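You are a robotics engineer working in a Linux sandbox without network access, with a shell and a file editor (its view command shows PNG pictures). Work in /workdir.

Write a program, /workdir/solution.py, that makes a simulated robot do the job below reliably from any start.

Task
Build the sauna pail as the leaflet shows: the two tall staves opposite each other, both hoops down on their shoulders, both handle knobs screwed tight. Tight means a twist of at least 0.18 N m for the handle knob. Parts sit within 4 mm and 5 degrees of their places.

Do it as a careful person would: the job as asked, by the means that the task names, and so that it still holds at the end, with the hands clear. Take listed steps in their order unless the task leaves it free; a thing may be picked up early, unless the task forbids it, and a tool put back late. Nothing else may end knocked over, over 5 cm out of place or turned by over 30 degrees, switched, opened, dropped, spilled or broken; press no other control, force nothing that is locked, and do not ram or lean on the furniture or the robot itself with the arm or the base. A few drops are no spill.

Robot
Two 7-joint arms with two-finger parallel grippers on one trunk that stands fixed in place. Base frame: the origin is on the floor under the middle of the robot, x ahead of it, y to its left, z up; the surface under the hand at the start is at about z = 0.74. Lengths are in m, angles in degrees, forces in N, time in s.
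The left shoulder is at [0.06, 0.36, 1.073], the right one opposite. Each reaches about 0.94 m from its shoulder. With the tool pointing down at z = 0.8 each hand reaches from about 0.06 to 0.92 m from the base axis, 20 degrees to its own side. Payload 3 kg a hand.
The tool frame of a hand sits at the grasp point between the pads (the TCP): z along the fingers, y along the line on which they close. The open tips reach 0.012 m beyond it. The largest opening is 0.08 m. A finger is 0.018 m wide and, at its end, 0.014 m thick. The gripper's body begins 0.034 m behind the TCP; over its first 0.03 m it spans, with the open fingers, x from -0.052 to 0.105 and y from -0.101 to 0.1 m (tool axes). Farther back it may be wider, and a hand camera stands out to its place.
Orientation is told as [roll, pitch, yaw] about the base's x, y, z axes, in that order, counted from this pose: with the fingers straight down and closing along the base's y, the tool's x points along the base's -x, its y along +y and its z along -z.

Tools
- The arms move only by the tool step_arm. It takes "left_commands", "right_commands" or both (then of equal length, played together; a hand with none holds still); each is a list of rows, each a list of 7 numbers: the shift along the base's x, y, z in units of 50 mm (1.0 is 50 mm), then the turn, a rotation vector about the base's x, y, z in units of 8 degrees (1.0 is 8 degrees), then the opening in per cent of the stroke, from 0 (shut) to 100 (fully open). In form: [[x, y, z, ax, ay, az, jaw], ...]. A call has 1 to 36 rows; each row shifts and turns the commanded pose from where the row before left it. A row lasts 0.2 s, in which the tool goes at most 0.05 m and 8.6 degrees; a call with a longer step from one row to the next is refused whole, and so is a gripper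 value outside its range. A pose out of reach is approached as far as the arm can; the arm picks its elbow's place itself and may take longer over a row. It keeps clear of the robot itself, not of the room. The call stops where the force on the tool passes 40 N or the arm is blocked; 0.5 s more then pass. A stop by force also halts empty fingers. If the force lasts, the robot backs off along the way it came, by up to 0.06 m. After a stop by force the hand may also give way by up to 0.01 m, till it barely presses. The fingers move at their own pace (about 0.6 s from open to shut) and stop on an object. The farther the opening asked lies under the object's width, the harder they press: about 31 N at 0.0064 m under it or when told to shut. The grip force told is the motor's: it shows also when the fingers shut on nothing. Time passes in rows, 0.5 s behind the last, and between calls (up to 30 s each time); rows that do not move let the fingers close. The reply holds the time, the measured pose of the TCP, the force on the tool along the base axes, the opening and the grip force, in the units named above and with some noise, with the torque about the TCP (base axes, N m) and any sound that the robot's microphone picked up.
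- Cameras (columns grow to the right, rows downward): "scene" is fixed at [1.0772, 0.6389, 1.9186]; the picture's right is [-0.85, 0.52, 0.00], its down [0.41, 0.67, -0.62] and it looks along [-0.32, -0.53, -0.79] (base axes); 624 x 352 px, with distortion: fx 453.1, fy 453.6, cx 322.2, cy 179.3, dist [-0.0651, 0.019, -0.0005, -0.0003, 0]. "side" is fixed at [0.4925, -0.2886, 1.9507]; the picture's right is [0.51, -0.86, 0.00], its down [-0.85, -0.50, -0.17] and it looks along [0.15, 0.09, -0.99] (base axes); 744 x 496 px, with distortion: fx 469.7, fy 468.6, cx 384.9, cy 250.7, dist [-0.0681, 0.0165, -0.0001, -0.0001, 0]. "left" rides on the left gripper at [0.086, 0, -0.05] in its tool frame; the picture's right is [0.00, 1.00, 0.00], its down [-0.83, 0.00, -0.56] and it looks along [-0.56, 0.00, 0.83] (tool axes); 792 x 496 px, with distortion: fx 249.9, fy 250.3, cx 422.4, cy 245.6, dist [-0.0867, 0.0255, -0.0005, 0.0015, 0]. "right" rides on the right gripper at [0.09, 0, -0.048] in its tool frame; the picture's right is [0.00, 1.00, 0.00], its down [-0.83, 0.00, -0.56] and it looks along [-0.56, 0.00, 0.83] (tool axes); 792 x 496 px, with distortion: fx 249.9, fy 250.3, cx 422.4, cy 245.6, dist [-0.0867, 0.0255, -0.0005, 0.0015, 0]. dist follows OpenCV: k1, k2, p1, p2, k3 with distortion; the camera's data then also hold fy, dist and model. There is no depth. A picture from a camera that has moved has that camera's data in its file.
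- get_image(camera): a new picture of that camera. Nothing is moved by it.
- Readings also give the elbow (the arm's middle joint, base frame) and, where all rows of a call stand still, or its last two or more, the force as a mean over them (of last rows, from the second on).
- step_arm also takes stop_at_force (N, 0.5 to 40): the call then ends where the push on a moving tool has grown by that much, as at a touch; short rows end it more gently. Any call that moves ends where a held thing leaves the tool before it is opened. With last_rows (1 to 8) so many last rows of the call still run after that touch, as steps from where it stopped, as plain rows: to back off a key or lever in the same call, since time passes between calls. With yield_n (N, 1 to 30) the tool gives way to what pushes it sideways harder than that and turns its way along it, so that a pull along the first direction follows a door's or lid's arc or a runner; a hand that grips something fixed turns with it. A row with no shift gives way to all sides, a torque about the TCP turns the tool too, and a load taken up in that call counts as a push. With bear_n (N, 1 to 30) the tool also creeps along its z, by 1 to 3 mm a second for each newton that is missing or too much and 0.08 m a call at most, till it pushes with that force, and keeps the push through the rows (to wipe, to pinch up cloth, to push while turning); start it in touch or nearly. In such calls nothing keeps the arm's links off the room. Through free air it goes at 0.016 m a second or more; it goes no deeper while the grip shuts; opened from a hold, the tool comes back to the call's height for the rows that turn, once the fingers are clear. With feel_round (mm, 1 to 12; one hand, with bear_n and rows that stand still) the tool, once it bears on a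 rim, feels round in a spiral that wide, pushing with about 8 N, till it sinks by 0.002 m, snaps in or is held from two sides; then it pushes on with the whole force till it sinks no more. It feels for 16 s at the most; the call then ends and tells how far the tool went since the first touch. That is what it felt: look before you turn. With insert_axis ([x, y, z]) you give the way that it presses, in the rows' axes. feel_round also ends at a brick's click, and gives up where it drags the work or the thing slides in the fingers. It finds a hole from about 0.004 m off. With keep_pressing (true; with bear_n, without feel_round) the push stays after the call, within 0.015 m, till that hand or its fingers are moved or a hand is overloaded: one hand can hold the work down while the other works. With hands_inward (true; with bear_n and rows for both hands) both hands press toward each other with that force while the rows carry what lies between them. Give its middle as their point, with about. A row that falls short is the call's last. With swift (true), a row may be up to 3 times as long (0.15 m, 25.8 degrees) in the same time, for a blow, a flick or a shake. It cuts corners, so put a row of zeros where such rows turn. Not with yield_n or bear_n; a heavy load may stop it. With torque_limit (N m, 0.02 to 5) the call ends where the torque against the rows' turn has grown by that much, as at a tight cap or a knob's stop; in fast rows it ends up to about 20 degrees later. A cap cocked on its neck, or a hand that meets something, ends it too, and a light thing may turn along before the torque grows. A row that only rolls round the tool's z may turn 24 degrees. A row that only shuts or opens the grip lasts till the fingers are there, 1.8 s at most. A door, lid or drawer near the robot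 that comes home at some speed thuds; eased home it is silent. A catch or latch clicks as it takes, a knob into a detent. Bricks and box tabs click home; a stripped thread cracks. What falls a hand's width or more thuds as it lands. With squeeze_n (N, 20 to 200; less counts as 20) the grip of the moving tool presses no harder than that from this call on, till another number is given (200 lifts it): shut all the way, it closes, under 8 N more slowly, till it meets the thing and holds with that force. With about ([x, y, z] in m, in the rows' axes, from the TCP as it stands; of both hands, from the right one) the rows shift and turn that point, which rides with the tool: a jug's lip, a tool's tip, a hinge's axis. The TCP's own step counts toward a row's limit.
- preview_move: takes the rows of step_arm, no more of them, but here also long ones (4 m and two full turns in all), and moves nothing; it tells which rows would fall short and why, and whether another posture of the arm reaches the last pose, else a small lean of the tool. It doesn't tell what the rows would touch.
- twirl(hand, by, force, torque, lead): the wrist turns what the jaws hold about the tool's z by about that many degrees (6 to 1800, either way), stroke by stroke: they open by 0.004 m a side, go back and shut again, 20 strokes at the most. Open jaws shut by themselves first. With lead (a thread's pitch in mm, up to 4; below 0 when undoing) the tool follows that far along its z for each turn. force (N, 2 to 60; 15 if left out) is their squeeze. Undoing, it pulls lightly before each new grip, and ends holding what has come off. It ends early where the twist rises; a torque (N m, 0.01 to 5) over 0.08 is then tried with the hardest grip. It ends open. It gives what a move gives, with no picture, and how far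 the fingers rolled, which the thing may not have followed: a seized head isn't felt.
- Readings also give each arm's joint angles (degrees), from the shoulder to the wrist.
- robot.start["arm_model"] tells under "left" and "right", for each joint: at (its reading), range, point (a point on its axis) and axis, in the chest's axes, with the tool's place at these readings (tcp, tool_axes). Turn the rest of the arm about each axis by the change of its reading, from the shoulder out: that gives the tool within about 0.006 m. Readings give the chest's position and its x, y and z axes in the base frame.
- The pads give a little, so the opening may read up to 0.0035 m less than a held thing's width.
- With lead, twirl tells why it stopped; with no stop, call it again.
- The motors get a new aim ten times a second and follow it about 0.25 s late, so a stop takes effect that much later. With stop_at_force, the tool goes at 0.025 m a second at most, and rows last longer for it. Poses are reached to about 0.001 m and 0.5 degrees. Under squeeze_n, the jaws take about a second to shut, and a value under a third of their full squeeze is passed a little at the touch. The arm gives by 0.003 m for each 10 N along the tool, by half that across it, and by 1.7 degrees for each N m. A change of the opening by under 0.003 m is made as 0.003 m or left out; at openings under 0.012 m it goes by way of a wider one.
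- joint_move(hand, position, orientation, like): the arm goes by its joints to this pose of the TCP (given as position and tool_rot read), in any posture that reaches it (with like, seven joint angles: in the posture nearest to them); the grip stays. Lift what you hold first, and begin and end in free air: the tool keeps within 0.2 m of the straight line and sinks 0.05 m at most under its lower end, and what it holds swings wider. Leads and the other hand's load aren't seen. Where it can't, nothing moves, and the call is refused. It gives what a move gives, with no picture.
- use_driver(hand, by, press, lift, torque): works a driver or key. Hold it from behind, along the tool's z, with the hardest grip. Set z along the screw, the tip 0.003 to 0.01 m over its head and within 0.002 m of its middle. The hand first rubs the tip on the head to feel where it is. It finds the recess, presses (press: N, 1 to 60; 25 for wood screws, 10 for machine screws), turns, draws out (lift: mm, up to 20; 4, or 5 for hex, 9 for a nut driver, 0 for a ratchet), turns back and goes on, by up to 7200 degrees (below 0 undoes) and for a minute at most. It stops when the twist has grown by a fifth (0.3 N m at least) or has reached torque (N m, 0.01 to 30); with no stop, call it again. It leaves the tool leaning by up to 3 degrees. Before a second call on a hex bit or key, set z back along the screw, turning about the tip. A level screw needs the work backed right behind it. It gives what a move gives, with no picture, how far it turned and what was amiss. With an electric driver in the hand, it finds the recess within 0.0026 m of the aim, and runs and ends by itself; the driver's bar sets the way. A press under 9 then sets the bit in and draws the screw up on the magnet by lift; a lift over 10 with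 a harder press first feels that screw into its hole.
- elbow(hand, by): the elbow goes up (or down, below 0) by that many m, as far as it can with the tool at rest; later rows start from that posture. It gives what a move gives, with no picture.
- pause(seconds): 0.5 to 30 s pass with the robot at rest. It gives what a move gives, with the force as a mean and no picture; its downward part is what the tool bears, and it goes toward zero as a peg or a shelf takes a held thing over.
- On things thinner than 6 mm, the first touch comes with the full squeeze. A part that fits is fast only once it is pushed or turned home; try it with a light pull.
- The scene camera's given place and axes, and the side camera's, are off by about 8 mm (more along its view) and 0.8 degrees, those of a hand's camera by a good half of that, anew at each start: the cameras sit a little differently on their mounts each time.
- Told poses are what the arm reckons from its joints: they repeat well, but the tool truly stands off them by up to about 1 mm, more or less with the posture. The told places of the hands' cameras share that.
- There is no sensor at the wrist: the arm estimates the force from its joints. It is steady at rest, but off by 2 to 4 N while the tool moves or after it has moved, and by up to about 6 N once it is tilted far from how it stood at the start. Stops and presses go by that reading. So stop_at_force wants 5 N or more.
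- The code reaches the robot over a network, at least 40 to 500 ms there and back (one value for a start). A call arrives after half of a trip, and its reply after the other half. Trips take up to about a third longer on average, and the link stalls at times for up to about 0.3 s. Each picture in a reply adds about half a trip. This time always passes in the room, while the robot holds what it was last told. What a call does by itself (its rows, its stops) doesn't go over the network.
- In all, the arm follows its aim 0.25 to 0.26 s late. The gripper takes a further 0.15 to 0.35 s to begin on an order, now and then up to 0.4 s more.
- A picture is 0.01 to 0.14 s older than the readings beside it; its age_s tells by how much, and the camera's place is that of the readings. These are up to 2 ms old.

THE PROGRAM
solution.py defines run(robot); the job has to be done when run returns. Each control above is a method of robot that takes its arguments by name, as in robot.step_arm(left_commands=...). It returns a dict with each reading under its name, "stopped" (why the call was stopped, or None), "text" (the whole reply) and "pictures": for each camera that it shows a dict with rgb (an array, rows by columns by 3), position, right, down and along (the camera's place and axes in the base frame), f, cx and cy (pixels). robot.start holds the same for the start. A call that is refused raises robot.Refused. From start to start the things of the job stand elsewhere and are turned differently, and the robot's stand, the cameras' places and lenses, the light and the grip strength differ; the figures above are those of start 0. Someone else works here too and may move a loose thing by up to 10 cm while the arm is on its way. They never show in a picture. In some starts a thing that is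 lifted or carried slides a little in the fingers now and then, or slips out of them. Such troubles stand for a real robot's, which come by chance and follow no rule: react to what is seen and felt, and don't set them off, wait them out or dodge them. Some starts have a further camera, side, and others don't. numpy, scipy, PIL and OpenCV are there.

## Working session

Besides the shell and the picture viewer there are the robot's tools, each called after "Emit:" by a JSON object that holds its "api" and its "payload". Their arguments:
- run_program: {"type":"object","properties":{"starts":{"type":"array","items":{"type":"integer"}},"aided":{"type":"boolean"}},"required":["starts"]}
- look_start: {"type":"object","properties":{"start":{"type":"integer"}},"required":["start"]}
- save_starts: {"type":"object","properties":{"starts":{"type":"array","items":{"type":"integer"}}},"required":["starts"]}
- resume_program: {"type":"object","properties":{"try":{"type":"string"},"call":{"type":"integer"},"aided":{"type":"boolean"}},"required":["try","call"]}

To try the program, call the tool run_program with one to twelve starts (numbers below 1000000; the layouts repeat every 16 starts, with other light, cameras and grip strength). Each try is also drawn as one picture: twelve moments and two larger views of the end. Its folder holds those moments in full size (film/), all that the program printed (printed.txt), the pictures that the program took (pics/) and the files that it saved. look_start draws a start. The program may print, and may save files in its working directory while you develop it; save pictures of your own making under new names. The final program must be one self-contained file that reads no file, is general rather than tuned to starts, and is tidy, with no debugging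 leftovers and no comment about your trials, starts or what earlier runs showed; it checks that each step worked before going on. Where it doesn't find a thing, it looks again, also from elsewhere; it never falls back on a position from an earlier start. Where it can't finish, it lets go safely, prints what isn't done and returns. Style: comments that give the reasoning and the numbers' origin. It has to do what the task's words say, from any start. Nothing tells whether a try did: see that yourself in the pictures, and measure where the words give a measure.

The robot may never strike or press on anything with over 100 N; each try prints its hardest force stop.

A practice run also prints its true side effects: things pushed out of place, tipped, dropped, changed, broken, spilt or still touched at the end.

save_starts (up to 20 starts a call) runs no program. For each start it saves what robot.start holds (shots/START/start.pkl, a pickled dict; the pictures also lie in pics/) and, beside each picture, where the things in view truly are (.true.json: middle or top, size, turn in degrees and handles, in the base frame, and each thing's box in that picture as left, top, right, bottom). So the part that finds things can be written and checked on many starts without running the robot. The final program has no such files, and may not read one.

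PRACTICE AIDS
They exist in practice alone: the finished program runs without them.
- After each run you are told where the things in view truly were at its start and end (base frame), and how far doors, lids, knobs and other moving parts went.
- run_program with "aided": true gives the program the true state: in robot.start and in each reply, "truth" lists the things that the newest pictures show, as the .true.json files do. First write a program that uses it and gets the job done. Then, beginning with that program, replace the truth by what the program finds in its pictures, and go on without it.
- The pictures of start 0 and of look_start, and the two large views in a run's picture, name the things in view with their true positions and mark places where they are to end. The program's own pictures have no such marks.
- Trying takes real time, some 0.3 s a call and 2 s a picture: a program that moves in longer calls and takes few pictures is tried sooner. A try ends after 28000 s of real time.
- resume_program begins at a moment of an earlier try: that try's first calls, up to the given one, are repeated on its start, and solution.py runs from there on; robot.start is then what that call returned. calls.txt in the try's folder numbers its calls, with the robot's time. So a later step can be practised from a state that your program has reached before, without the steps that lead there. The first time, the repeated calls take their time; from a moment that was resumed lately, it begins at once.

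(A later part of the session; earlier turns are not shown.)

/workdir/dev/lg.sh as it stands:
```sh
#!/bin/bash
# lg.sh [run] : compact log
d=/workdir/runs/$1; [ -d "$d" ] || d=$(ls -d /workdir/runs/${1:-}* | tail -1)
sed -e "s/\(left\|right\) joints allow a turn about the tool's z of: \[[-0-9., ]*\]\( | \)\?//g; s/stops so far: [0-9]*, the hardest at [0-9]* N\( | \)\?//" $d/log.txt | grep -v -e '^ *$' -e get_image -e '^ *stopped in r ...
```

```bash
cd /workdir && echo ======27;  dev/lg.sh 035_start27 | awk '/^#33[6-9] /{p=1} p' | cut -c1-200 | head -24; echo ======25; dev/lg.sh 035_start25 | awk '/^#22[7-9] /{p=1} /^#236/{p=0} /^#27[2-3] /{p=1} /^#277/{p=0} p' | cut -c1-230;  echo ======29; dev/lg.sh 035_start29 | awk '/^#23[4-9] /{p=1} /^#24[1-2]/{p=0} /^#26[6-9] /{p=1} /^#27[5-6]/{p=0} p' | cut -c1-200; echo ======32; dev/lg.sh 035_start32 | awk '/^#48[6-9] /{p=1} /^#49[5-6]/{p=0} p' | cut -c1-230
```

```text
======27
#336 t=953.4 right rows=6 p=[0.7853, -0.1413, 1.0026] r=[-0.2, -0.2, 74.6] F=[-1.8, -1.5, -1.8] w=0.0437 g=0.1
 > track pail ok 0.86 n=103 moved [-0.7 0.3 -0.1] [0. -0.1 -0.9] -> pail [719.6 -185.5 741.2] yaw 33.7 tilt 0.1
 > knob seen 0.95 [-0.9 -1. 0.8] [0. 0. -10.4]
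 > STATE 337 set_knob second knob
 > PICK right second knob [587.1 -359.3 739.3] yaw 3.4 tilt 0.0 [60. 0. 0.] [0. 0. 0.015]
#338 t=965.6 right rows=36 p=[0.5879, -0.3601, 0.7948] r=[0.2, 0.0, 63.2] F=[-0.9, 0.8, 1.0] w=0.0497 g=0.0
 > arrived [0.4 -1.1 -0.5] [-0.2 0. 0.2] posture (-64, 0, (0.445), ([0.27, -0.36, 1.32])) elbow [0.27 -0.38 1.32]
 > track second knob ok 1.00 n=59 moved [-0.5 -1.1 1.8] [-0. 0. 0.2] -> second knob [586.7 -360.4 741.1] yaw 3.6 tilt 0.0
#340 t=968.1 right rows=9 p=[0.5873, -0.3618, 0.7556] r=[0.1, 0.3, 63.6] F=[-0.4, -0.4, 1.0] w=0.0497 g=0.1
#341 t=969.5 right rows=2 p=[0.5872, -0.3617, 0.7556] r=[0.1, 0.3, 63.6] F=[-0.4, -0.3, 1.1] w=0.0295 g=24.1
#342 t=971.4 right rows=7 p=[0.587, -0.3602, 0.8062] r=[-0.2, -0.1, 63.5] F=[0.6, -0.5, -1.2] w=0.0295 g=23.7
 > follow second knob ok 0.97 n=31 in hand [-0.2 -0.4 0.6] [0.1 0.6 -0.]
#344 t=974.4 right rows=25 p=[0.6723, -0.3262, 0.994] r=[0.0, 0.3, 129.2] F=[-0.6, -0.7, -1.2] w=0.0 g=17.4 stop=row 10: the held thing left the tool
 heard: thud | row 10: the held thing left the tool
 > TROUBLE the second knob is not in the fingers
 > STATE 344 locate 
#345 t=975.9 right rows=2 p=[0.6723, -0.3261, 0.9941] r=[0.0, 0.4, 129.3] F=[-0.7, -0.6, -1.0] w=0.0501 g=0.1
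 heard: thud, thud
#346 t=980.6 right rows=20 p=[0.672, -0.3254, 1.0403] r=[-0.1, -0.1, -0.4] F=[-0.1, -0.3, -2.5] w=0.0501 g=0.1
 > arrived [0. 1.2 -0.3] [0.1 -0.1 0.4] posture (4, 1, (0.553), ([0.21, -0.36, 1.36])) elbow [0.21 -0.36 1.36]
 > search False 0.00 n=41 second knob [672. -326.6 740.] yaw 69.2 tilt 0.0
#348 t=985.1 right rows=15 p=[0.6721, -0.327, 1.0398] r=[-0.1, 0.1, 90.1] F=[-0.4, -0.4, -0.8] w=0.0501 g=0.0
 > arrived [0.4 -0.1 0.2] [0.1 0.1 -0.1] posture (-86, 1, (0.553), ([0.21, -0.36, 1.36])) elbow [0.21 -0.37 1.36]
 > search False 0.00 n=82 second knob [672. -326.6 740.] yaw 69.2 tilt 0.0
======25
#228 t=579.0 right rows=17 p=[0.7634, -0.4161, 0.791] r=[-0.2, 0.2, -146.2] F=[-1.0, 1.5, 0.9] w=0.0298 g=0.0
 > arrived [1.6 -1.1 0.2] [0.2 0.1 -0.2] posture (-204, 19, (0.624), ([0.34, -0.45, 1.21])) elbow [0.35 -0.43 1.21]
 > track narrow hoop ok 0.88 n=180 moved [1. 0.7 1.9] [0.2 0.1 -0.2] -> narrow hoop [810.7 -490.2 742.2] yaw 93.4 tilt 0.1
#230 t=581.3 right rows=8 p=[0.7626, -0.4158, 0.7661] r=[-0.2, 0.3, -146.6] F=[-3.1, -0.2, 17.1] w=0.0299 g=0.3
 > TROUBLE the right arm fell short
 > STATE 230 set_part narrow hoop
 > PICK right narrow hoop [810.7 -490.2 742.2] yaw 93.4 tilt 0.1 [60. 0. 0.] [-0.076 0.044 0.016]
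#231 t=585.8 right rows=15 p=[0.77, -0.5677, 0.7842] r=[0.4, -0.2, 153.6] F=[-1.5, 2.4, 1.0] w=0.0298 g=0.0
 > TROUBLE the right arm fell short
 > STATE 231 set_part narrow hoop
 > PICK right narrow hoop [810.7 -490.2 742.2] yaw 93.4 tilt 0.1 [60. 0. 0.] [-0.076 0.044 0.016]
#232 t=587.8 right rows=3 p=[0.7711, -0.5695, 0.7931] r=[0.4, -0.2, 153.2] F=[-1.2, 0.1, -0.2] w=0.0298 g=0.0
 > arrived [0. 0.7 0.3] [-0.3 -0.2 0.2] posture (-170, 0, (0.657), ([0.35, -0.45, 1.19])) elbow [0.35 -0.47 1.18]
 > track narrow hoop FAILED 0.00 n=176 moved [0. 0. 0.] [-0. 0. -0.] -> narrow hoop [810.7 -490.2 742.2] yaw 93.4 tilt 0.1
 > search True 0.89 n=185 narrow hoop [784.8 -564.8 742.] yaw 93.0 tilt 0.1
 > TROUBLE the narrow hoop is not where it was
 > STATE 233 set_part narrow hoop
 > PICK right narrow hoop [784.8 -564.8 742.] yaw 93.0 tilt 0.1 [0. 0. 0.] [0.1 0. 0.014]
#234 t=594.4 right rows=13 p=[0.7795, -0.463, 0.7914] r=[-0.5, 0.3, 92.9] F=[-0.3, -0.2, 0.4] w=0.0398 g=0.1
 > arrived [-2.4 0. -0.2] [0.6 0.3 0.1] posture (-102, 1, (0.644), ([0.36, -0.4 , 1.2])) elbow [0.36 -0.41 1.2]
 > track narrow hoop ok 0.88 n=106 moved [0.5 0.3 -0.5] [-0.1 -0. -0.3] -> narrow hoop [784.5 -564.3 741.6] yaw 92.7 tilt 0.0
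#272 t=677.3 right rows=2 p=[0.6978, -0.137, 0.9085] r=[1.2, -0.4, -159.2] F=[-0.5, 2.9, 1.9] w=0.0296 g=0.1
 > STATE 272 set_part handle bar
 > PICK right handle bar [708.4 -419.8 740.] yaw 66.8 tilt 0.0 [0. 0. 0.] [0. 0. 0.014]
#273 t=689.5 right rows=36 p=[0.7081, -0.4196, 0.8427] r=[-0.1, 0.0, 66.7] F=[0.1, 0.8, 1.5] w=0.0445 g=0.1
#274 t=691.2 right rows=6 p=[0.7079, -0.4204, 0.7871] r=[0.0, 0.0, 66.7] F=[0.1, 0.2, 1.1] w=0.0445 g=0.0
 > arrived [0.7 0.3 1.9] [0. 0. 0.1] posture (-72, 0, (0.568), ([0.33, -0.39, 1.26])) elbow [0.33 -0.32 1.25]
 > track handle bar FAILED 0.04 n=137 moved [0. 0. 0.] [0. 0. 0.] -> handle bar [708.4 -419.8 740.] yaw 66.8 tilt 0.0
 > search True 1.00 n=139 handle bar [716.2 -422.8 741.4] yaw 67.1 tilt 0.0
 > TROUBLE the handle bar is not where it was
 > STATE 275 set_part handle bar
 > PICK right handle bar [716.2 -422.8 741.4] yaw 67.1 tilt 0.0 [0. 0. 0.] [0. 0. 0.014]
#276 t=695.6 right rows=3 p=[0.717, -0.4213, 0.7899] r=[0.0, 0.1, 66.7] F=[-0.7, 1.4, 0.0] w=0.0445 g=0.1
 > arrived [-1.7 -0.1 0.5] [-0. 0.1 0.4] posture (-72, 1, (0.576), ([0.33, -0.39, 1.25])) elbow [0.34 -0.32 1.24]
 > track handle bar ok 1.00 n=138 moved [-0.2 0.1 -0.3] [0. 0. -0.] -> handle bar [716.1 -422.9 741.1] yaw 67.1 tilt 0.0
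#278 t=698.0 right rows=8 p=[0.7167, -0.4219, 0.7546] r=[0.0, 0.0, 67.2] F=[-1.3, 0.9, 1.4] w=0.0445 g=0.0
#279 t=699.8 right rows=2 p=[0.7169, -0.4219, 0.7547] r=[-0.2, -0.3, 67.2] F=[-1.3, 0.4, 0.9] w=0.0252 g=29.6
#280 t=701.8 right rows=7 p=[0.7166, -0.4228, 0.8041] r=[-0.1, 0.1, 67.2] F=[0.0, 1.4, -0.4] w=0.0252 g=29.7
 > follow handle bar ok 0.99 n=96 in hand [0.2 1.1 -0.2] [-0.1 -0.1 -0.1]
#282 t=706.4 right rows=17 p=[0.7081, -0.1573, 1.0637] r=[-0.1, 0.1, 21.1] F=[-0.1, 1.5, -0.5] w=0.0252 g=29.4
 > arrived [-0.7 -0.5 -0.1] [0.1 0. 0.2] posture (-4, 0, (0.623), ([0.25, -0.3 , 1.33])) elbow [0.24 -0.26 1.32]
 > follow handle bar ok 0.95 n=70 in hand [0.2 1.1 -0.2] [0.1 -0.1 -0.1]
#284 t=708.4 right rows=6 p=[0.7421, -0.2463, 1.0633] r=[-0.1, 0.2, 21.2] F=[-0.6, 0.8, -0.4] w=0.0252 g=29.6
 > arrived [-0.3 0.2 0.3] [-0. 0.2 0.1] posture (-12, 0, (0.635), ([0.27, -0.32, 1.32])) elbow [0.26 -0.27 1.31]
 > follow handle bar ok 0.99 n=70 in hand [0.2 1.1 -0.2] [0.2 -0.1 -0.1]
 > track pail ok 0.94 n=288 moved [-0.5 0.3 -0.5] [0. -0.2 -0.2] -> pail [723.8 -203.2 741.4] yaw 21.0 tilt 0.0
 > track tall stave ok 1.00 n=57 moved [0. -0. -0.4] [-0. 0.2 -0.] -> tall stave [798.1 -174.7 769.] yaw 21.0 tilt 0.1
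 > track tall stave ok 0.92 n=38 moved [0.1 0. -0.2] [-0. -0. 0.2] -> tall stave [649.5 -231.8 769.1] yaw -158.8 tilt 0.1
#286 t=711.7 right rows=5 p=[0.7241, -0.2019, 1.0182] r=[0.1, -0.3, 21.6] F=[-0.3, 0.4, 0.5] w=0.0252 g=30.0
 > arrived [-0.8 0.2 -0.1] [-0.3 -0.2 -0.4] posture (-8, 0, (0.612), ([0.27, -0.31, 1.32])) elbow [0.26 -0.26 1.31]
 > follow handle bar ok 0.98 n=67 in hand [0.2 1.1 -0.2] [0.3 -0.1 -0.1]
#288 t=713.8 right rows=7 touch p=[0.724, -0.2021, 1.0049] r=[-0.4, -0.4, 21.1] F=[-0.6, 1.3, 0.0] w=0.0252 g=29.7
 > follow handle bar ok 1.00 n=64 in hand [0.2 1.1 -0.2] [0.3 -0.1 -0.1]
 > excess handle bar 27.5 of 27 [0.3 -0.1 27.2] [-0.2 -0.2 -0.1]
#290 t=716.0 right rows=7 touch p=[0.7242, -0.2019, 0.9917] r=[-0.4, -0.4, 21.1] F=[-0.9, 1.0, 1.1] w=0.0252 g=29.8
 > follow handle bar ok 1.00 n=63 in hand [0.2 1.1 -0.1] [0.2 -0.2 -0.1]
 > excess handle bar 14.5 of 14 [0.3 -0.1 14.2] [-0.3 -0.1 -0.1]
#292 t=718.3 right rows=8 touch p=[0.7241, -0.2022, 0.9778] r=[-0.1, -0.1, 21.0] F=[0.6, 0.6, 5.3] w=0.0252 g=29.9
 > follow handle bar ok 0.99 n=30 in hand [0.2 1.1 -0.4] [0. -0.2 -0.1]
 > excess handle bar -0.0 of -3 [-0. -0.2 -0.3] [-0.2 0.2 -0.1]
#294 t=720.1 right rows=2 p=[0.7245, -0.2021, 0.9778] r=[-0.1, -0.1, 21.0] F=[-0.4, 1.4, 0.3] w=0.0452 g=0.1
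 > STATE 294 set_knob first knob
 > PICK right first knob [652.3 -390.2 739.3] yaw 40.1 tilt 0.0 [0. 0. 0.] [0. 0. 0.015]
#295 t=730.6 right rows=33 p=[0.6515, -0.3903, 0.7915] r=[0.2, 0.3, 40.4] F=[0.3, 0.6, 2.1] w=0.0502 g=0.0
 > arrived [0.7 0.5 2.9] [-0.2 0.3 -0.3] posture (-44, 1, (0.51), ([0.3 , -0.37, 1.29])) elbow [0.3 -0.3 1.28]
 > track first knob ok 1.00 n=59 moved [0.7 0.2 1.5] [-0. 0. -1.4] -> first knob [652.7 -389.6 740.9] yaw 38.6 tilt 0.0
#297 t=733.2 right rows=9 p=[0.6537, -0.3897, 0.7561] r=[-0.1, -0.2, 38.5] F=[-0.9, 1.8, 1.1] w=0.0502 g=0.1
#298 t=734.7 right rows=2 p=[0.6536, -0.3897, 0.7562] r=[-0.1, -0.2, 38.5] F=[-0.9, 1.8, 1.1] w=0.0294 g=29.6
#299 t=736.7 right rows=7 p=[0.6526, -0.3895, 0.8057] r=[-0.1, -0.2, 38.5] F=[-0.9, 0.9, -1.3] w=0.0294 g=30.3
 > follow first knob ok 0.96 n=39 in hand [-0.6 1.2 0.2] [-0. 0. 0.]
#301 t=746.0 right rows=25 p=[0.7718, -0.1451, 1.0212] r=[0.1, 0.2, 21.3] F=[-0.5, 1.2, 0.3] w=0.0294 g=30.3
 > arrived [-0.6 1. 1.] [-0. 0.2 -0.3] posture (-4, 1, (0.673), ([0.31, -0.29, 1.27])) elbow [0.3 -0.24 1.26]
 > follow first knob ok 0.99 n=31 in hand [-0.6 1.1 0.1] [-0.2 -0. 0.]
#303 t=747.8 right rows=5 p=[0.7977, -0.2119, 1.0221] r=[0.3, -0.3, 20.8] F=[-0.9, 2.5, 0.2] w=0.0294 g=30.2
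 > arrived [-0.9 -0.6 0.2] [-0.1 -0.3 0.2] posture (-10, 0, (0.681), ([0.33, -0.31, 1.25])) elbow [0.32 -0.26 1.25]
 > follow first knob ok 0.99 n=29 in hand [-0.6 1.1 0.2] [-0.1 -0.1 0.]
 > track pail ok 0.95 n=369 moved [0.1 0. -0.2] [0.1 0.1 -0.1] -> pail [724. -203.2 741.1] yaw 21.0 tilt 0.1
 > track tall stave ok 0.92 n=40 moved [-0. -0. -0.1] [-0.1 0.3 -0.] -> tall stave [798.3 -174.8 768.5] yaw 20.9 tilt 0.6
#305 t=750.8 right rows=5 p=[0.8005, -0.1726, 1.01] r=[0.1, 0.1, 20.8] F=[-0.6, 0.8, 0.6] w=0.0294 g=29.5
 > arrived [-0. 0.3 -0.7] [0.1 0.1 0.2] posture (-6, 2, (0.691), ([0.34, -0.29, 1.24])) elbow [0.33 -0.25 1.23]
 > follow first knob ok 0.90 n=26 in hand [-0.2 1.1 -0.] [0.1 0. 0.]
#307 t=752.6 right rows=5 p=[0.7991, -0.1675, 1.0058] r=[0.2, -0.3, 20.8] F=[-1.1, 0.7, 0.6] w=0.0294 g=30.4
#308 t=754.5 right rows=6 touch p=[0.7986, -0.1673, 1.0022] r=[0.1, 0.3, 20.8] F=[-0.6, 1.1, 1.1] w=0.0294 g=29.7 stop=row 6: TOUCH
#309 t=755.9 right rows=4 {'bear_n': 6} p=[0.7984, -0.1675, 1.0022] r=[0.0, 0.1, 20.8] F=[-1.5, 0.5, 5.6] w=0.0294 g=30.0
 > knob touch [0.3 5.8 0.6] [-0.1 -0. -0.2]
#310 t=757.5 right rows=5 p=[0.7982, -0.1674, 1.0065] r=[0.1, 0.2, 20.8] F=[-1.3, 0.9, 0.4] w=0.0294 g=29.7
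 > follow first knob ok 0.91 n=26 in hand [-0.4 1.1 0.1] [0. 0.1 0.]
#312 t=759.2 right rows=5 p=[0.8008, -0.1731, 1.0056] r=[0.1, 0.2, 21.3] F=[-0.7, 1.8, 0.6] w=0.0294 g=30.2
#313 t=760.9 right rows=6 touch p=[0.8004, -0.1721, 0.9992] r=[0.0, 0.1, 20.8] F=[-1.4, -0.2, 6.4] w=0.0294 g=29.9
#314 t=762.3 right rows=4 {'bear_n': 6} p=[0.8002, -0.1722, 0.9992] r=[0.0, 0.1, 20.9] F=[-1.0, 0.6, 6.7] w=0.0294 g=30.1
 > knob touch [0.1 0.7 -2.2] [-0.1 -0.1 -0.]
#315 t=822.6 twirl right rows=0 {'by': 1800, 'force': 15, 'torque': 0.12, 'lead': 1.0} p=[0.798, -0.1719, 0.9969] r=[0.4, 0.0, -99.5] F=[-0.1, 1.4, 0.3] w=0.0457 g=0.2
 fingers rolled: 840.0 | strokes: 6
#316 t=891.7 twirl right rows=0 {'by': 1800, 'force': 15, 'torque': 0.12, 'lead': 1.0} p=[0.7965, -0.1728, 0.9954] r=[0.0, -0.4, -90.2] F=[-0.1, 1.5, 0.6] w=0.0456 g=0.0
 fingers rolled: 890.0 | strokes: 6
#317 t=942.8 twirl right rows=0 {'by': 1800, 'force': 15, 'torque': 0.12, 'lead': 1.0} p=[0.7977, -0.1733, 0.994] r=[-0.1, 0.1, 63.7] F=[-1.8, 1.3, -0.5] w=0.0457 g=0.0 stop=the twist at the wrist rose to the torque asked for
 fingers rolled: 430.0 | strokes: 5 | stopped: the twist at the wrist rose to the torque asked for
#318 t=943.7 right rows=2 p=[0.7977, -0.1733, 0.994] r=[-0.1, 0.1, 63.7] F=[-1.8, 1.3, -0.5] w=0.0428 g=0.1
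#319 t=945.5 right rows=6 p=[0.7978, -0.1734, 1.0091] r=[-0.1, 0.1, 63.7] F=[0.2, 1.0, -0.1] w=0.0428 g=0.1
 > track pail ok 0.85 n=138 moved [0.1 -0.5 -0.6] [-0.2 0. 0.2] -> pail [724.2 -203.6 740.5] yaw 21.1 tilt 0.1
 > knob seen 0.92 [-2. 0.1 1.4] [0. -0. -6.1]
 > STATE 320 tighten first knob
#321 t=951.3 right rows=20 p=[0.7989, -0.1735, 1.009] r=[-0.1, -0.1, 134.8] F=[0.3, 1.7, 2.1] w=0.0428 g=0.0
 > arrived [-0.1 -0.9 -0.2] [0.1 -0.1 0.2] posture (-120, 2, (0.688), ([0.33, -0.3 , 1.24])) elbow [0.34 -0.32 1.23]
#322 t=953.1 right rows=6 p=[0.7985, -0.1743, 0.9934] r=[-0.1, -0.1, 134.8] F=[0.1, 1.6, 2.1] w=0.0428 g=0.0
#323 t=954.9 right rows=2 p=[0.7983, -0.1743, 0.9933] r=[-0.1, -0.1, 135.2] F=[0.5, 1.5, 1.4] w=0.0294 g=29.8
#324 t=956.3 right rows=4 p=[0.7979, -0.1736, 0.9928] r=[-0.2, 0.0, 129.2] F=[0.1, 1.6, 3.3] w=0.0292 g=29.9
#325 t=957.6 right rows=2 p=[0.7978, -0.1748, 0.9908] r=[-0.2, 0.0, 129.2] F=[-1.5, 1.6, 0.0] w=0.0444 g=0.0
 > stroke 0.07
#326 t=958.6 right rows=2 p=[0.7979, -0.175, 0.9935] r=[-0.3, 0.0, 129.2] F=[-0.6, 1.1, -0.4] w=0.0444 g=0.0
#327 t=960.1 right rows=2 p=[0.7981, -0.1748, 0.9936] r=[-0.3, 0.0, 129.2] F=[0.5, 1.6, -1.2] w=0.0292 g=30.0
#328 t=961.5 right rows=4 p=[0.7985, -0.1741, 0.9927] r=[-0.3, 0.1, 123.1] F=[-1.1, 0.3, 4.6] w=0.0287 g=30.2
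#329 t=963.1 right rows=2 p=[0.7984, -0.1741, 0.9927] r=[-0.3, 0.1, 123.1] F=[-0.8, 0.7, 0.1] w=0.0439 g=0.1
 > stroke 0.0
#330 t=964.0 right rows=2 p=[0.7984, -0.1744, 0.9907] r=[-0.3, 0.1, 123.1] F=[-0.1, 1.2, 1.0] w=0.0439 g=0.1
#331 t=965.9 right rows=2 p=[0.7984, -0.1743, 0.9908] r=[-0.3, 0.1, 123.1] F=[-0.1, 1.2, 1.2] w=0.0294 g=29.8
#332 t=967.2 right rows=4 p=[0.7985, -0.1744, 0.9907] r=[-0.3, 0.1, 117.6] F=[-1.6, 1.9, 5.4] w=0.0294 g=29.4
#333 t=969.0 right rows=2 p=[0.7985, -0.1745, 0.9907] r=[-0.3, 0.1, 117.8] F=[-1.1, 1.2, 1.0] w=0.0444 g=0.1
 > stroke 0.19
#334 t=970.0 right rows=2 p=[0.7978, -0.1738, 0.9909] r=[-0.3, 0.1, 117.3] F=[-0.5, 1.2, 0.3] w=0.0444 g=0.1
#335 t=971.8 right rows=2 p=[0.798, -0.1744, 0.9906] r=[-0.3, 0.0, 116.9] F=[0.2, 1.3, 0.4] w=0.0292 g=30.2
#336 t=973.2 right rows=4 p=[0.798, -0.1742, 0.9906] r=[-0.3, 0.1, 111.8] F=[-0.9, 0.8, 4.6] w=0.0292 g=30.2
#337 t=975.0 right rows=2 p=[0.7979, -0.1742, 0.9906] r=[-0.3, 0.1, 112.0] F=[-0.1, 1.1, 0.5] w=0.0442 g=0.2
 > stroke 0.28
#338 t=975.9 right rows=2 p=[0.7979, -0.1742, 0.9906] r=[-0.3, 0.1, 112.0] F=[-0.1, 1.2, 0.4] w=0.0442 g=0.1
#339 t=977.9 right rows=7 p=[0.7981, -0.1743, 1.0024] r=[-0.3, 0.1, 111.0] F=[-1.2, 1.4, -0.4] w=0.0442 g=0.1
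 > track pail ok 0.82 n=207 moved [-0.7 0.4 0.7] [0.1 -0.1 -0.4] -> pail [723.4 -203.5 741.2] yaw 20.8 tilt 0.1
 > knob seen 0.89 [-1.5 -0. 1.] [-0. -0. -14.]
 > STATE 340 set_knob second knob
 > PICK right second knob [594.2 -401.9 739.3] yaw 59.9 tilt 0.0 [120. 0. 0.] [0. 0. 0.015]
#341 t=990.9 right rows=36 p=[0.5945, -0.4001, 0.7943] r=[0.2, -0.1, 179.8] F=[-1.0, 1.6, 1.7] w=0.0502 g=0.0
#342 t=991.7 right rows=1 p=[0.5945, -0.4001, 0.7943] r=[0.2, -0.1, 179.8] F=[-1.1, 1.6, 1.7] w=0.0502 g=0.1
 > arrived [0.3 -1.8 -0.] [-0.2 -0.1 0.1] posture (-184, 0, (0.453), ([0.28, -0.38, 1.32])) elbow [0.27 -0.42 1.31]
 > track second knob ok 0.85 n=59 moved [-0.5 0.6 1.4] [-0. 0. -1.2] -> second knob [593.4 -402. 740.7] yaw 58.7 tilt 0.0
#344 t=994.2 right rows=9 p=[0.593, -0.4, 0.7551] r=[-0.1, 0.3, 178.7] F=[-1.2, 0.8, 0.9] w=0.0502 g=0.1
#345 t=995.6 right rows=2 p=[0.593, -0.4, 0.7551] r=[-0.1, 0.3, 178.7] F=[-1.3, 0.8, 0.8] w=0.0294 g=30.0
#346 t=997.5 right rows=7 p=[0.5937, -0.4021, 0.8061] r=[-0.2, -0.3, 178.8] F=[-0.3, 1.1, -0.4] w=0.0294 g=29.8
 > follow second knob ok 0.87 n=34 in hand [-0.7 1.2 0.8] [-0.1 -0.4 0.]
#348 t=1001.2 right rows=13 p=[0.6742, -0.2584, 1.0204] r=[0.0, -0.1, -159.5] F=[-0.5, 0.2, -1.1] w=0.0294 g=29.5
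 > arrived [-0.4 -2.5 1.] [0.1 0.4 0.3] posture (-192, 1, (0.559), ([0.22, -0.33, 1.35])) elbow [0.23 -0.37 1.35]
 > follow second knob ok 0.90 n=24 in hand [-0.7 1.2 0.9] [0. -0.1 0.]
#350 t=1003.0 right rows=5 p=[0.6494, -0.1923, 1.0211] r=[-0.4, -0.1, -159.0] F=[-0.5, -0.7, 0.2] w=0.0294 g=30.2
 > arrived [-0.1 -3.1 0.2] [0.3 0.1 -0.2] posture (-186, 1, (0.548), ([0.21, -0.31, 1.36])) elbow [0.22 -0.36 1.36]
 > follow second knob ok 0.94 n=24 in hand [-0.8 1.2 1.] [-0. 0. -0.]
 > track pail ok 0.91 n=314 moved [0.2 -0.2 0.4] [0.1 0. -0.] -> pail [723.7 -203.5 741.6] yaw 20.7 tilt 0.1
 > track tall stave ok 0.94 n=28 moved [-0.1 0.1 -0.1] [0. 0.2 -0.1] -> tall stave [649.3 -231.8 769.3] yaw -159.2 tilt 0.2
#352 t=1006.0 right rows=5 p=[0.648, -0.232, 1.0089] r=[0.1, 0.1, -159.5] F=[-0.8, 3.2, -1.1] w=0.0294 g=30.2
 > arrived [0.1 -2. 0.4] [-0.2 0.1 0.2] posture (-188, 1, (0.533), ([0.21, -0.33, 1.36])) elbow [0.22 -0.37 1.36]
 > follow second knob ok 0.92 n=24 in hand [-0.8 1.2 0.9] [-0.1 -0. 0.]
#354 t=1007.8 right rows=5 p=[0.6499, -0.2367, 1.0045] r=[-0.3, -0.1, -159.5] F=[-0.7, 0.7, 0.3] w=0.0294 g=29.8
#355 t=1009.7 right rows=6 touch p=[0.6517, -0.2402, 1.001] r=[0.0, 0.3, -159.1] F=[-0.7, 1.6, 0.1] w=0.0294 g=30.3 stop=row 6: TOUCH
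#356 t=1011.0 right rows=4 {'bear_n': 6} p=[0.6518, -0.2401, 1.0009] r=[0.0, 0.4, -159.1] F=[-1.1, 1.1, 5.4] w=0.0294 g=30.6
 > knob touch [-5.5 -4.2 -0.4] [-0.4 -0.2 0.2]
#357 t=1012.6 right rows=5 p=[0.6511, -0.2403, 1.0054] r=[0.0, 0.3, -159.1] F=[-0.3, 0.6, -1.1] w=0.0294 g=29.6
 > follow second knob ok 0.93 n=24 in hand [-0.7 1.1 1.] [0.1 -0.1 -0.]
#359 t=1014.3 right rows=5 p=[0.6476, -0.2316, 1.0056] r=[-0.4, -0.3, -159.1] F=[0.9, -0.1, -0.3] w=0.0294 g=29.8
#360 t=1016.2 right rows=6 touch p=[0.6494, -0.2337, 1.001] r=[-0.3, 0.0, -159.5] F=[0.6, 1.3, -1.0] w=0.0294 g=30.0 stop=row 6: TOUCH
#361 t=1017.5 right rows=4 {'bear_n': 6} p=[0.6495, -0.2333, 1.001] r=[-0.3, 0.2, -159.5] F=[1.4, 0.1, 4.4] w=0.0294 g=30.0
 > knob touch [0.7 -0.8 -0.3] [-0.2 -0.2 -0.3]
#362 t=1019.1 right rows=5 p=[0.6488, -0.2336, 1.0054] r=[-0.3, 0.0, -159.5] F=[-1.2, 0.9, -0.1] w=0.0294 g=29.9
 > follow second knob ok 0.94 n=24 in hand [-0.6 1.1 1.] [-0. -0.1 -0.]
#364 t=1020.4 right rows=3 p=[0.6476, -0.2319, 1.0055] r=[-0.3, 0.0, -159.5] F=[0.4, -0.4, 0.0] w=0.0294 g=29.5
#365 t=1022.3 right rows=6 touch p=[0.6501, -0.2338, 1.0009] r=[0.2, 0.1, -159.0] F=[-0.2, 1.5, -0.8] w=0.0294 g=30.0 stop=row 6: TOUCH
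#366 t=1023.6 right rows=4 {'bear_n': 6} p=[0.6503, -0.2336, 1.0009] r=[0.2, 0.3, -159.0] F=[-0.8, 1.5, 6.8] w=0.0294 g=30.1
 > knob touch [0.5 -1.6 -0.4] [-0.5 0.1 0.2]
#367 t=1025.2 right rows=5 p=[0.6492, -0.2338, 1.0048] r=[0.2, 0.1, -159.0] F=[-0.2, 1.4, -1.1] w=0.0294 g=30.4
 > follow second knob ok 0.95 n=24 in hand [-0.7 1.1 1.1] [0.1 0.2 -0.]
#369 t=1026.5 right rows=3 p=[0.6482, -0.2308, 1.0054] r=[-0.3, 0.0, -159.0] F=[1.5, -0.3, -0.2] w=0.0294 g=30.1
#370 t=1028.5 right rows=6 touch p=[0.6491, -0.2319, 0.9979] r=[-0.3, 0.1, -159.5] F=[-1.7, 1.8, 1.0] w=0.0294 g=30.5 stop=row 6: TOUCH
#371 t=1029.9 right rows=4 {'bear_n': 6} p=[0.6487, -0.2318, 0.9979] r=[-0.2, 0.3, -159.5] F=[-2.0, 2.1, 5.9] w=0.0294 g=30.1
 > knob touch [2. 0.3 -3.3] [-0.1 -0. -0.3]
#372 t=1092.5 twirl right rows=0 {'by': 1800, 'force': 15, 'torque': 0.12, 'lead': 1.0} p=[0.6496, -0.2311, 0.9956] r=[-0.1, -0.5, -89.9] F=[1.0, 1.0, 1.2] w=0.0456 g=0.0
 fingers rolled: 1010.0 | strokes: 6
#373 t=1162.5 twirl right rows=0 {'by': 1800, 'force': 15, 'torque': 0.12, 'lead': 1.0} p=[0.6498, -0.2306, 0.9935] r=[-0.4, -0.4, -90.4] F=[-0.5, 1.8, 0.0] w=0.0456 g=0.0
 fingers rolled: 900.0 | strokes: 6
#374 t=1201.0 twirl right rows=0 {'by': 1800, 'force': 15, 'torque': 0.12, 'lead': 1.0} p=[0.6495, -0.231, 0.9929] r=[0.4, 0.8, 66.7] F=[-0.2, 2.1, 0.4] w=0.0457 g=0.1 stop=the twist at the wrist rose to the torque asked for
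 fingers rolled: 250.0 | strokes: 4 | stopped: the twist at the wrist rose to the torque asked for
#375 t=1202.5 right rows=2 p=[0.6495, -0.231, 0.9929] r=[0.4, 0.8, 66.7] F=[-0.3, 2.2, 0.4] w=0.0428 g=0.1
#376 t=1204.4 right rows=7 p=[0.6495, -0.2311, 1.0079] r=[0.4, 0.8, 66.7] F=[-1.5, 0.8, -1.3] w=0.0428 g=0.1
 > track pail ok 0.92 n=223 moved [0.1 -0.3 -0.9] [-0.1 0. 0.4] -> pail [723.8 -203.8 740.6] yaw 21.2 tilt 0.0
 > knob seen 0.91 [-0.5 -0.3 1.2] [0. -0. 0.]
 > STATE 377 tighten second knob
#378 t=1208.8 right rows=13 p=[0.6505, -0.2311, 1.0093] r=[0.0, 0.2, 81.0] F=[0.2, 1.6, 0.5] w=0.0428 g=0.4
 > arrived [-1.4 -0.8 -0.2] [-0. 0.2 0.2] posture (-70, 1, (0.535), ([0.21, -0.32, 1.36])) elbow [0.21 -0.34 1.36]
#379 t=1210.5 right rows=6 p=[0.6492, -0.2327, 0.9934] r=[-0.2, -0.4, 81.4] F=[-0.7, 1.3, 0.2] w=0.0428 g=0.1
#380 t=1212.4 right rows=2 p=[0.6492, -0.2327, 0.9935] r=[-0.2, -0.3, 81.4] F=[-0.8, 1.2, 0.3] w=0.0294 g=30.5
#381 t=1213.7 right rows=4 p=[0.6493, -0.2323, 0.9932] r=[-0.1, -0.1, 75.8] F=[-2.3, 0.7, 5.4] w=0.0294 g=30.2
#382 t=1215.5 right rows=2 p=[0.6492, -0.2323, 0.9932] r=[-0.1, 0.0, 75.8] F=[-0.2, 1.3, 0.3] w=0.0444 g=0.1
 > stroke 0.1
#383 t=1216.5 right rows=2 p=[0.6492, -0.2322, 0.9911] r=[-0.1, 0.0, 75.3] F=[-0.3, 1.6, 1.1] w=0.0444 g=0.1
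#384 t=1217.6 right rows=2 p=[0.6492, -0.2322, 0.9912] r=[-0.1, 0.0, 75.3] F=[-0.4, 1.6, 1.1] w=0.0299 g=30.1
#385 t=1219.0 right rows=4 p=[0.6491, -0.2322, 0.9912] r=[-0.1, -0.1, 69.9] F=[-2.2, 1.3, 6.1] w=0.0299 g=30.2
#386 t=1220.5 right rows=2 p=[0.6491, -0.2323, 0.9912] r=[-0.1, -0.1, 69.8] F=[-0.3, 1.2, 0.3] w=0.044 g=0.2
 > stroke 0.19
#387 t=1221.5 right rows=2 p=[0.6492, -0.2323, 0.9905] r=[-0.1, -0.1, 69.3] F=[0.2, 0.2, 1.4] w=0.044 g=0.0
#388 t=1223.3 right rows=2 p=[0.6491, -0.2323, 0.9905] r=[-0.1, -0.1, 69.3] F=[0.1, 0.5, 1.5] w=0.0299 g=30.5
#389 t=1224.7 right rows=4 p=[0.649, -0.232, 0.9905] r=[-0.2, -0.1, 63.8] F=[-1.4, -0.5, 5.7] w=0.0299 g=29.9
#390 t=1226.3 right rows=2 p=[0.6489, -0.232, 0.9904] r=[-0.2, -0.1, 63.8] F=[0.4, 0.8, 0.1] w=0.0439 g=0.1
 > stroke 0.26
#391 t=1227.2 right rows=2 p=[0.6489, -0.232, 0.9905] r=[-0.2, -0.1, 63.8] F=[0.5, 0.8, 0.0] w=0.0439 g=0.0
#392 t=1229.2 right rows=7 p=[0.6492, -0.2325, 1.0022] r=[-0.2, -0.1, 63.3] F=[-0.7, 0.3, -1.2] w=0.0439 g=0.1
 > track pail ok 0.90 n=217 moved [0.2 -0. 0.1] [0. 0. -0.1] -> pail [724. -203.7 740.7] yaw 21.1 tilt 0.0
 > knob seen 0.94 [-0.5 -0.6 1.] [-0. -0. 48.1]
 > STATE 393 inspect 
#394 t=1236.5 right rows=24 p=[0.5481, -0.2714, 0.9403] r=[0.2, -25.2, 21.0] F=[-0.4, 1.8, 1.1] w=0.0439 g=0.1
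 > arrived [-1.2 0.1 1.] [-0.2 -0.2 0.1] posture (-36, 0, (0.337), ([0.13, -0.34, 1.39])) elbow [0.13 -0.34 1.39]
#396 t=1240.4 right rows=15 p=[0.7926, -0.3803, 0.9398] r=[0.2, -24.9, 111.0] F=[-1.8, 1.8, -0.7] w=0.0439 g=0.1
 > arrived [-0.1 -0.6 1.1] [-0.2 0.1 0.1] posture (-124, 0, (0.689), ([0.35, -0.4 , 1.21])) elbow [0.35 -0.41 1.21]
 > track pail ok 0.98 n=352 moved [-0.2 0.1 0.6] [-0.1 -0.1 -0.1] -> pail [723.8 -203.7 741.4] yaw 21.0 tilt 0.1
 > sits wide hoop 0.0 0.96 n=42 [-0.1 0.1 -0.2] [-0.1 0.1 -0.3]
 > track pail ok 0.98 n=352 moved [-0. 0. 0.] [0. 0. -0.] -> pail [723.8 -203.7 741.4] yaw 21.0 tilt 0.1
 > sits narrow hoop 0.0 0.86 n=18 [-0.1 -0.2 -0.3] [0.1 -0. -0.1]
 > track pail ok 0.97 n=352 moved [-0. -0. -0.] [-0. -0. -0.] -> pail [723.8 -203.7 741.4] yaw 21.0 tilt 0.1
 > sits liner 0.0 0.94 n=21 [-0. -0. 0.] [0.1 -0.4 0.3]
 > track pail ok 0.97 n=351 moved [-0. 0. 0.] [0. -0. 0.] -> pail [723.8 -203.7 741.4] yaw 21.0 tilt 0.1
 > sits handle bar 0.0 0.97 n=23 [0. -0. 0.1] [0.5 0.1 0.4]
 > STATE 397 finish 
#398 t=1246.0 left rows=2 p=[0.4497, 0.4993, 1.1196] r=[0.0, -0.1, -0.1] F=[1.0, 3.2, 1.0] w=0.0399 g=0.1
#399 t=1246.9 right rows=2 p=[0.7926, -0.3803, 0.94] r=[0.1, -24.9, 110.9] F=[-1.8, 1.8, -0.7] w=0.0439 g=0.2
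#400 t=1251.3 right rows=18 p=[0.4503, -0.4999, 1.1203] r=[0.2, -0.2, 0.3] F=[0.5, 0.5, -0.7] w=0.0439 g=0.1
 > arrived [-0.3 0.1 -0.3] [-0.2 -0.2 -0.3] posture (-20, 0, (0.413), ([0. , -0.34, 1.39])) elbow [0. -0.34 1.39]
 > STATE 400 end
======29
#234 t=621.1 right rows=9 p=[0.804, 0.0299, 0.7568] r=[0.1, 37.3, -145.1] F=[1.7, -0.7, 1.3] w=0.04 g=0.0
#235 t=622.7 right rows=2 p=[0.8039, 0.0298, 0.7569] r=[0.0, 37.3, -145.2] F=[1.3, 0.1, 0.8] w=0.0139 g=41.0
#236 t=624.8 right rows=7 p=[0.8056, 0.0292, 0.8079] r=[0.1, 36.8, -145.6] F=[0.4, 0.3, -3.3] w=0.0139 g=40.8
 > follow wide hoop ok 1.00 n=120 in hand [-0.2 0.5 0.2] [0.1 0.2 0.1]
#238 t=631.4 right rows=22 p=[0.6278, -0.1242, 1.0231] r=[0.1, 37.2, 138.7] F=[0.7, 0.8, -2.7] w=0.0139 g=40.5
 > arrived [-1.8 -0.1 -0.4] [-0.2 0. -0.3] posture (-78, 1, (0.509), ([0.18, -0.29, 1.37])) elbow [0.14 -0.22 1.36]
 > follow wide hoop ok 0.94 n=85 in hand [-0.4 0.6 0.2] [0. 0.5 -0.1]
 > track pail FAILED 0.08 n=274 moved [0. 0. 0.] [0. 0. 0.] -> pail [710.5 -196. 741.] yaw 48.5 tilt 0.1
 > search True 0.95 n=281 pail [719.8 -211.5 740.7] yaw 48.9 tilt 0.1
 > TROUBLE the pail is not where it was
 > STATE 239 put_back 
#240 t=643.8 right rows=21 p=[0.8048, 0.0306, 0.787] r=[0.1, 38.0, -145.2] F=[1.4, -0.6, 0.0] w=0.0139 g=40.6
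 > arrived [-0.2 -2.3 0.5] [0. 0.5 -0.1] posture (-204, 3, (0.67), ([0.35, -0.21, 1.12])) elbow [0.36 -0.24 1.12]
 > follow wide hoop ok 1.00 n=122 in hand [-0.1 0.6 0.1] [0. 0.7 0.1]
#266 t=709.8 right rows=3 p=[0.7816, -0.5729, 0.792] r=[-0.1, 0.1, 147.7] F=[0.6, 0.8, 0.1] w=0.03 g=0.1
 > arrived [-0.1 0.5 -1.] [0. 0. 0.3] posture (-164, 1, (0.669), ([0.36, -0.45, 1.17])) elbow [0.37 -0.41 1.16]
 > track narrow hoop ok 0.92 n=180 moved [0.3 1. 1.] [0.2 -0. 0.4] -> narrow hoop [827.6 -497.6 741.1] yaw 88.4 tilt 0.1
#268 t=712.7 right rows=8 p=[0.7804, -0.5711, 0.757] r=[0.2, 0.4, 148.7] F=[-0.1, 0.3, 0.4] w=0.03 g=0.1
#269 t=714.3 right rows=2 p=[0.7804, -0.5711, 0.7571] r=[0.2, 0.4, 148.6] F=[0.2, 0.1, 0.6] w=0.0018 g=41.0
#270 t=716.4 right rows=7 p=[0.7823, -0.5732, 0.8072] r=[-0.1, -0.3, 148.2] F=[-0.7, 0.0, -2.5] w=0.0 g=32.1 stop=row 7: the held thing left the tool
 > TROUBLE the narrow hoop is not in the fingers
 > STATE 270 locate 
#271 t=718.1 right rows=2 p=[0.7823, -0.5731, 0.8071] r=[-0.1, -0.4, 148.2] F=[-0.8, 0.0, -2.6] w=0.03 g=0.1
#272 t=724.4 right rows=27 p=[0.7779, -0.49, 1.04] r=[-0.2, 0.2, -0.1] F=[0.6, 0.2, -0.7] w=0.03 g=0.1
#273 t=726.0 elbow right rows=0 {'by': 0.02422693929692321} p=[0.7779, -0.4902, 1.04] r=[-0.2, 0.2, -0.1] F=[0.8, 0.5, -0.1] w=0.03 g=0.0
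 > arrived [1.5 -0.7 0.] [0.2 0.2 0.1] posture (-10, 0, (0.666), ([0.31, -0.41, 1.28])) elbow [0.32 -0.37 1.28]
 > search True 0.91 n=224 narrow hoop [828.3 -502.9 740.8] yaw 91.4 tilt 0.0
 > STATE 274 set_part narrow hoop
 > PICK right narrow hoop [828.3 -502.9 740.8] yaw 91.4 tilt 0.0 [60. 0. 0.] [-0.076 0.044 0.016]
======32
#486 t=1387.0 right rows=2 p=[0.6528, -0.2359, 0.9893] r=[-0.4, -0.1, 76.5] F=[-0.4, -0.1, 10.1] w=0.0296 g=37.1
#487 t=1388.5 right rows=4 p=[0.6529, -0.2355, 0.9893] r=[-0.4, -0.2, 70.9] F=[-0.7, 1.7, 15.3] w=0.029 g=34.9
#488 t=1390.1 right rows=2 p=[0.653, -0.2357, 0.9892] r=[-0.3, -0.2, 70.9] F=[-1.4, -1.0, -0.2] w=0.044 g=0.1
 > stroke 0.25
#489 t=1391.1 right rows=2 p=[0.653, -0.2356, 0.9892] r=[-0.3, -0.2, 70.9] F=[-1.3, -1.2, -0.3] w=0.044 g=0.1
#490 t=1393.2 right rows=7 p=[0.6516, -0.237, 0.9962] r=[-0.4, -0.2, 70.4] F=[-0.4, -0.6, -0.6] w=0.044 g=0.0
 > TROUBLE the right arm fell short
 > STATE 490 set_knob second knob
#491 t=1395.7 right rows=9 p=[0.6511, -0.2365, 1.0067] r=[0.0, 0.1, 112.0] F=[-0.8, -1.3, -0.2] w=0.044 g=0.0
 > arrived [-0.3 0.2 0.6] [-0. 0.1 0.2] posture (-100, 1, (0.535), ([0.21, -0.33, 1.36])) elbow [0.21 -0.35 1.36]
#492 t=1397.3 right rows=5 p=[0.6519, -0.2368, 0.9918] r=[0.0, 0.1, 112.5] F=[-1.2, -1.1, 0.7] w=0.044 g=0.0
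#493 t=1410.5 twirl right rows=0 {'by': 1800, 'force': 15, 'torque': 0.12, 'lead': 1.0} p=[0.6528, -0.2371, 0.9923] r=[0.1, 0.0, 105.6] F=[-0.9, -0.8, 1.0] w=0.0458 g=0.1 stop=the twist at the wrist rose to the torque asked for
 fingers rolled: 1.0 | strokes: 2 | stopped: the twist at the wrist rose to the torque asked for
#494 t=1411.5 right rows=2 p=[0.6528, -0.2371, 0.9923] r=[0.1, 0.0, 105.6] F=[-0.8, -0.9, 1.0] w=0.0429 g=0.0
```

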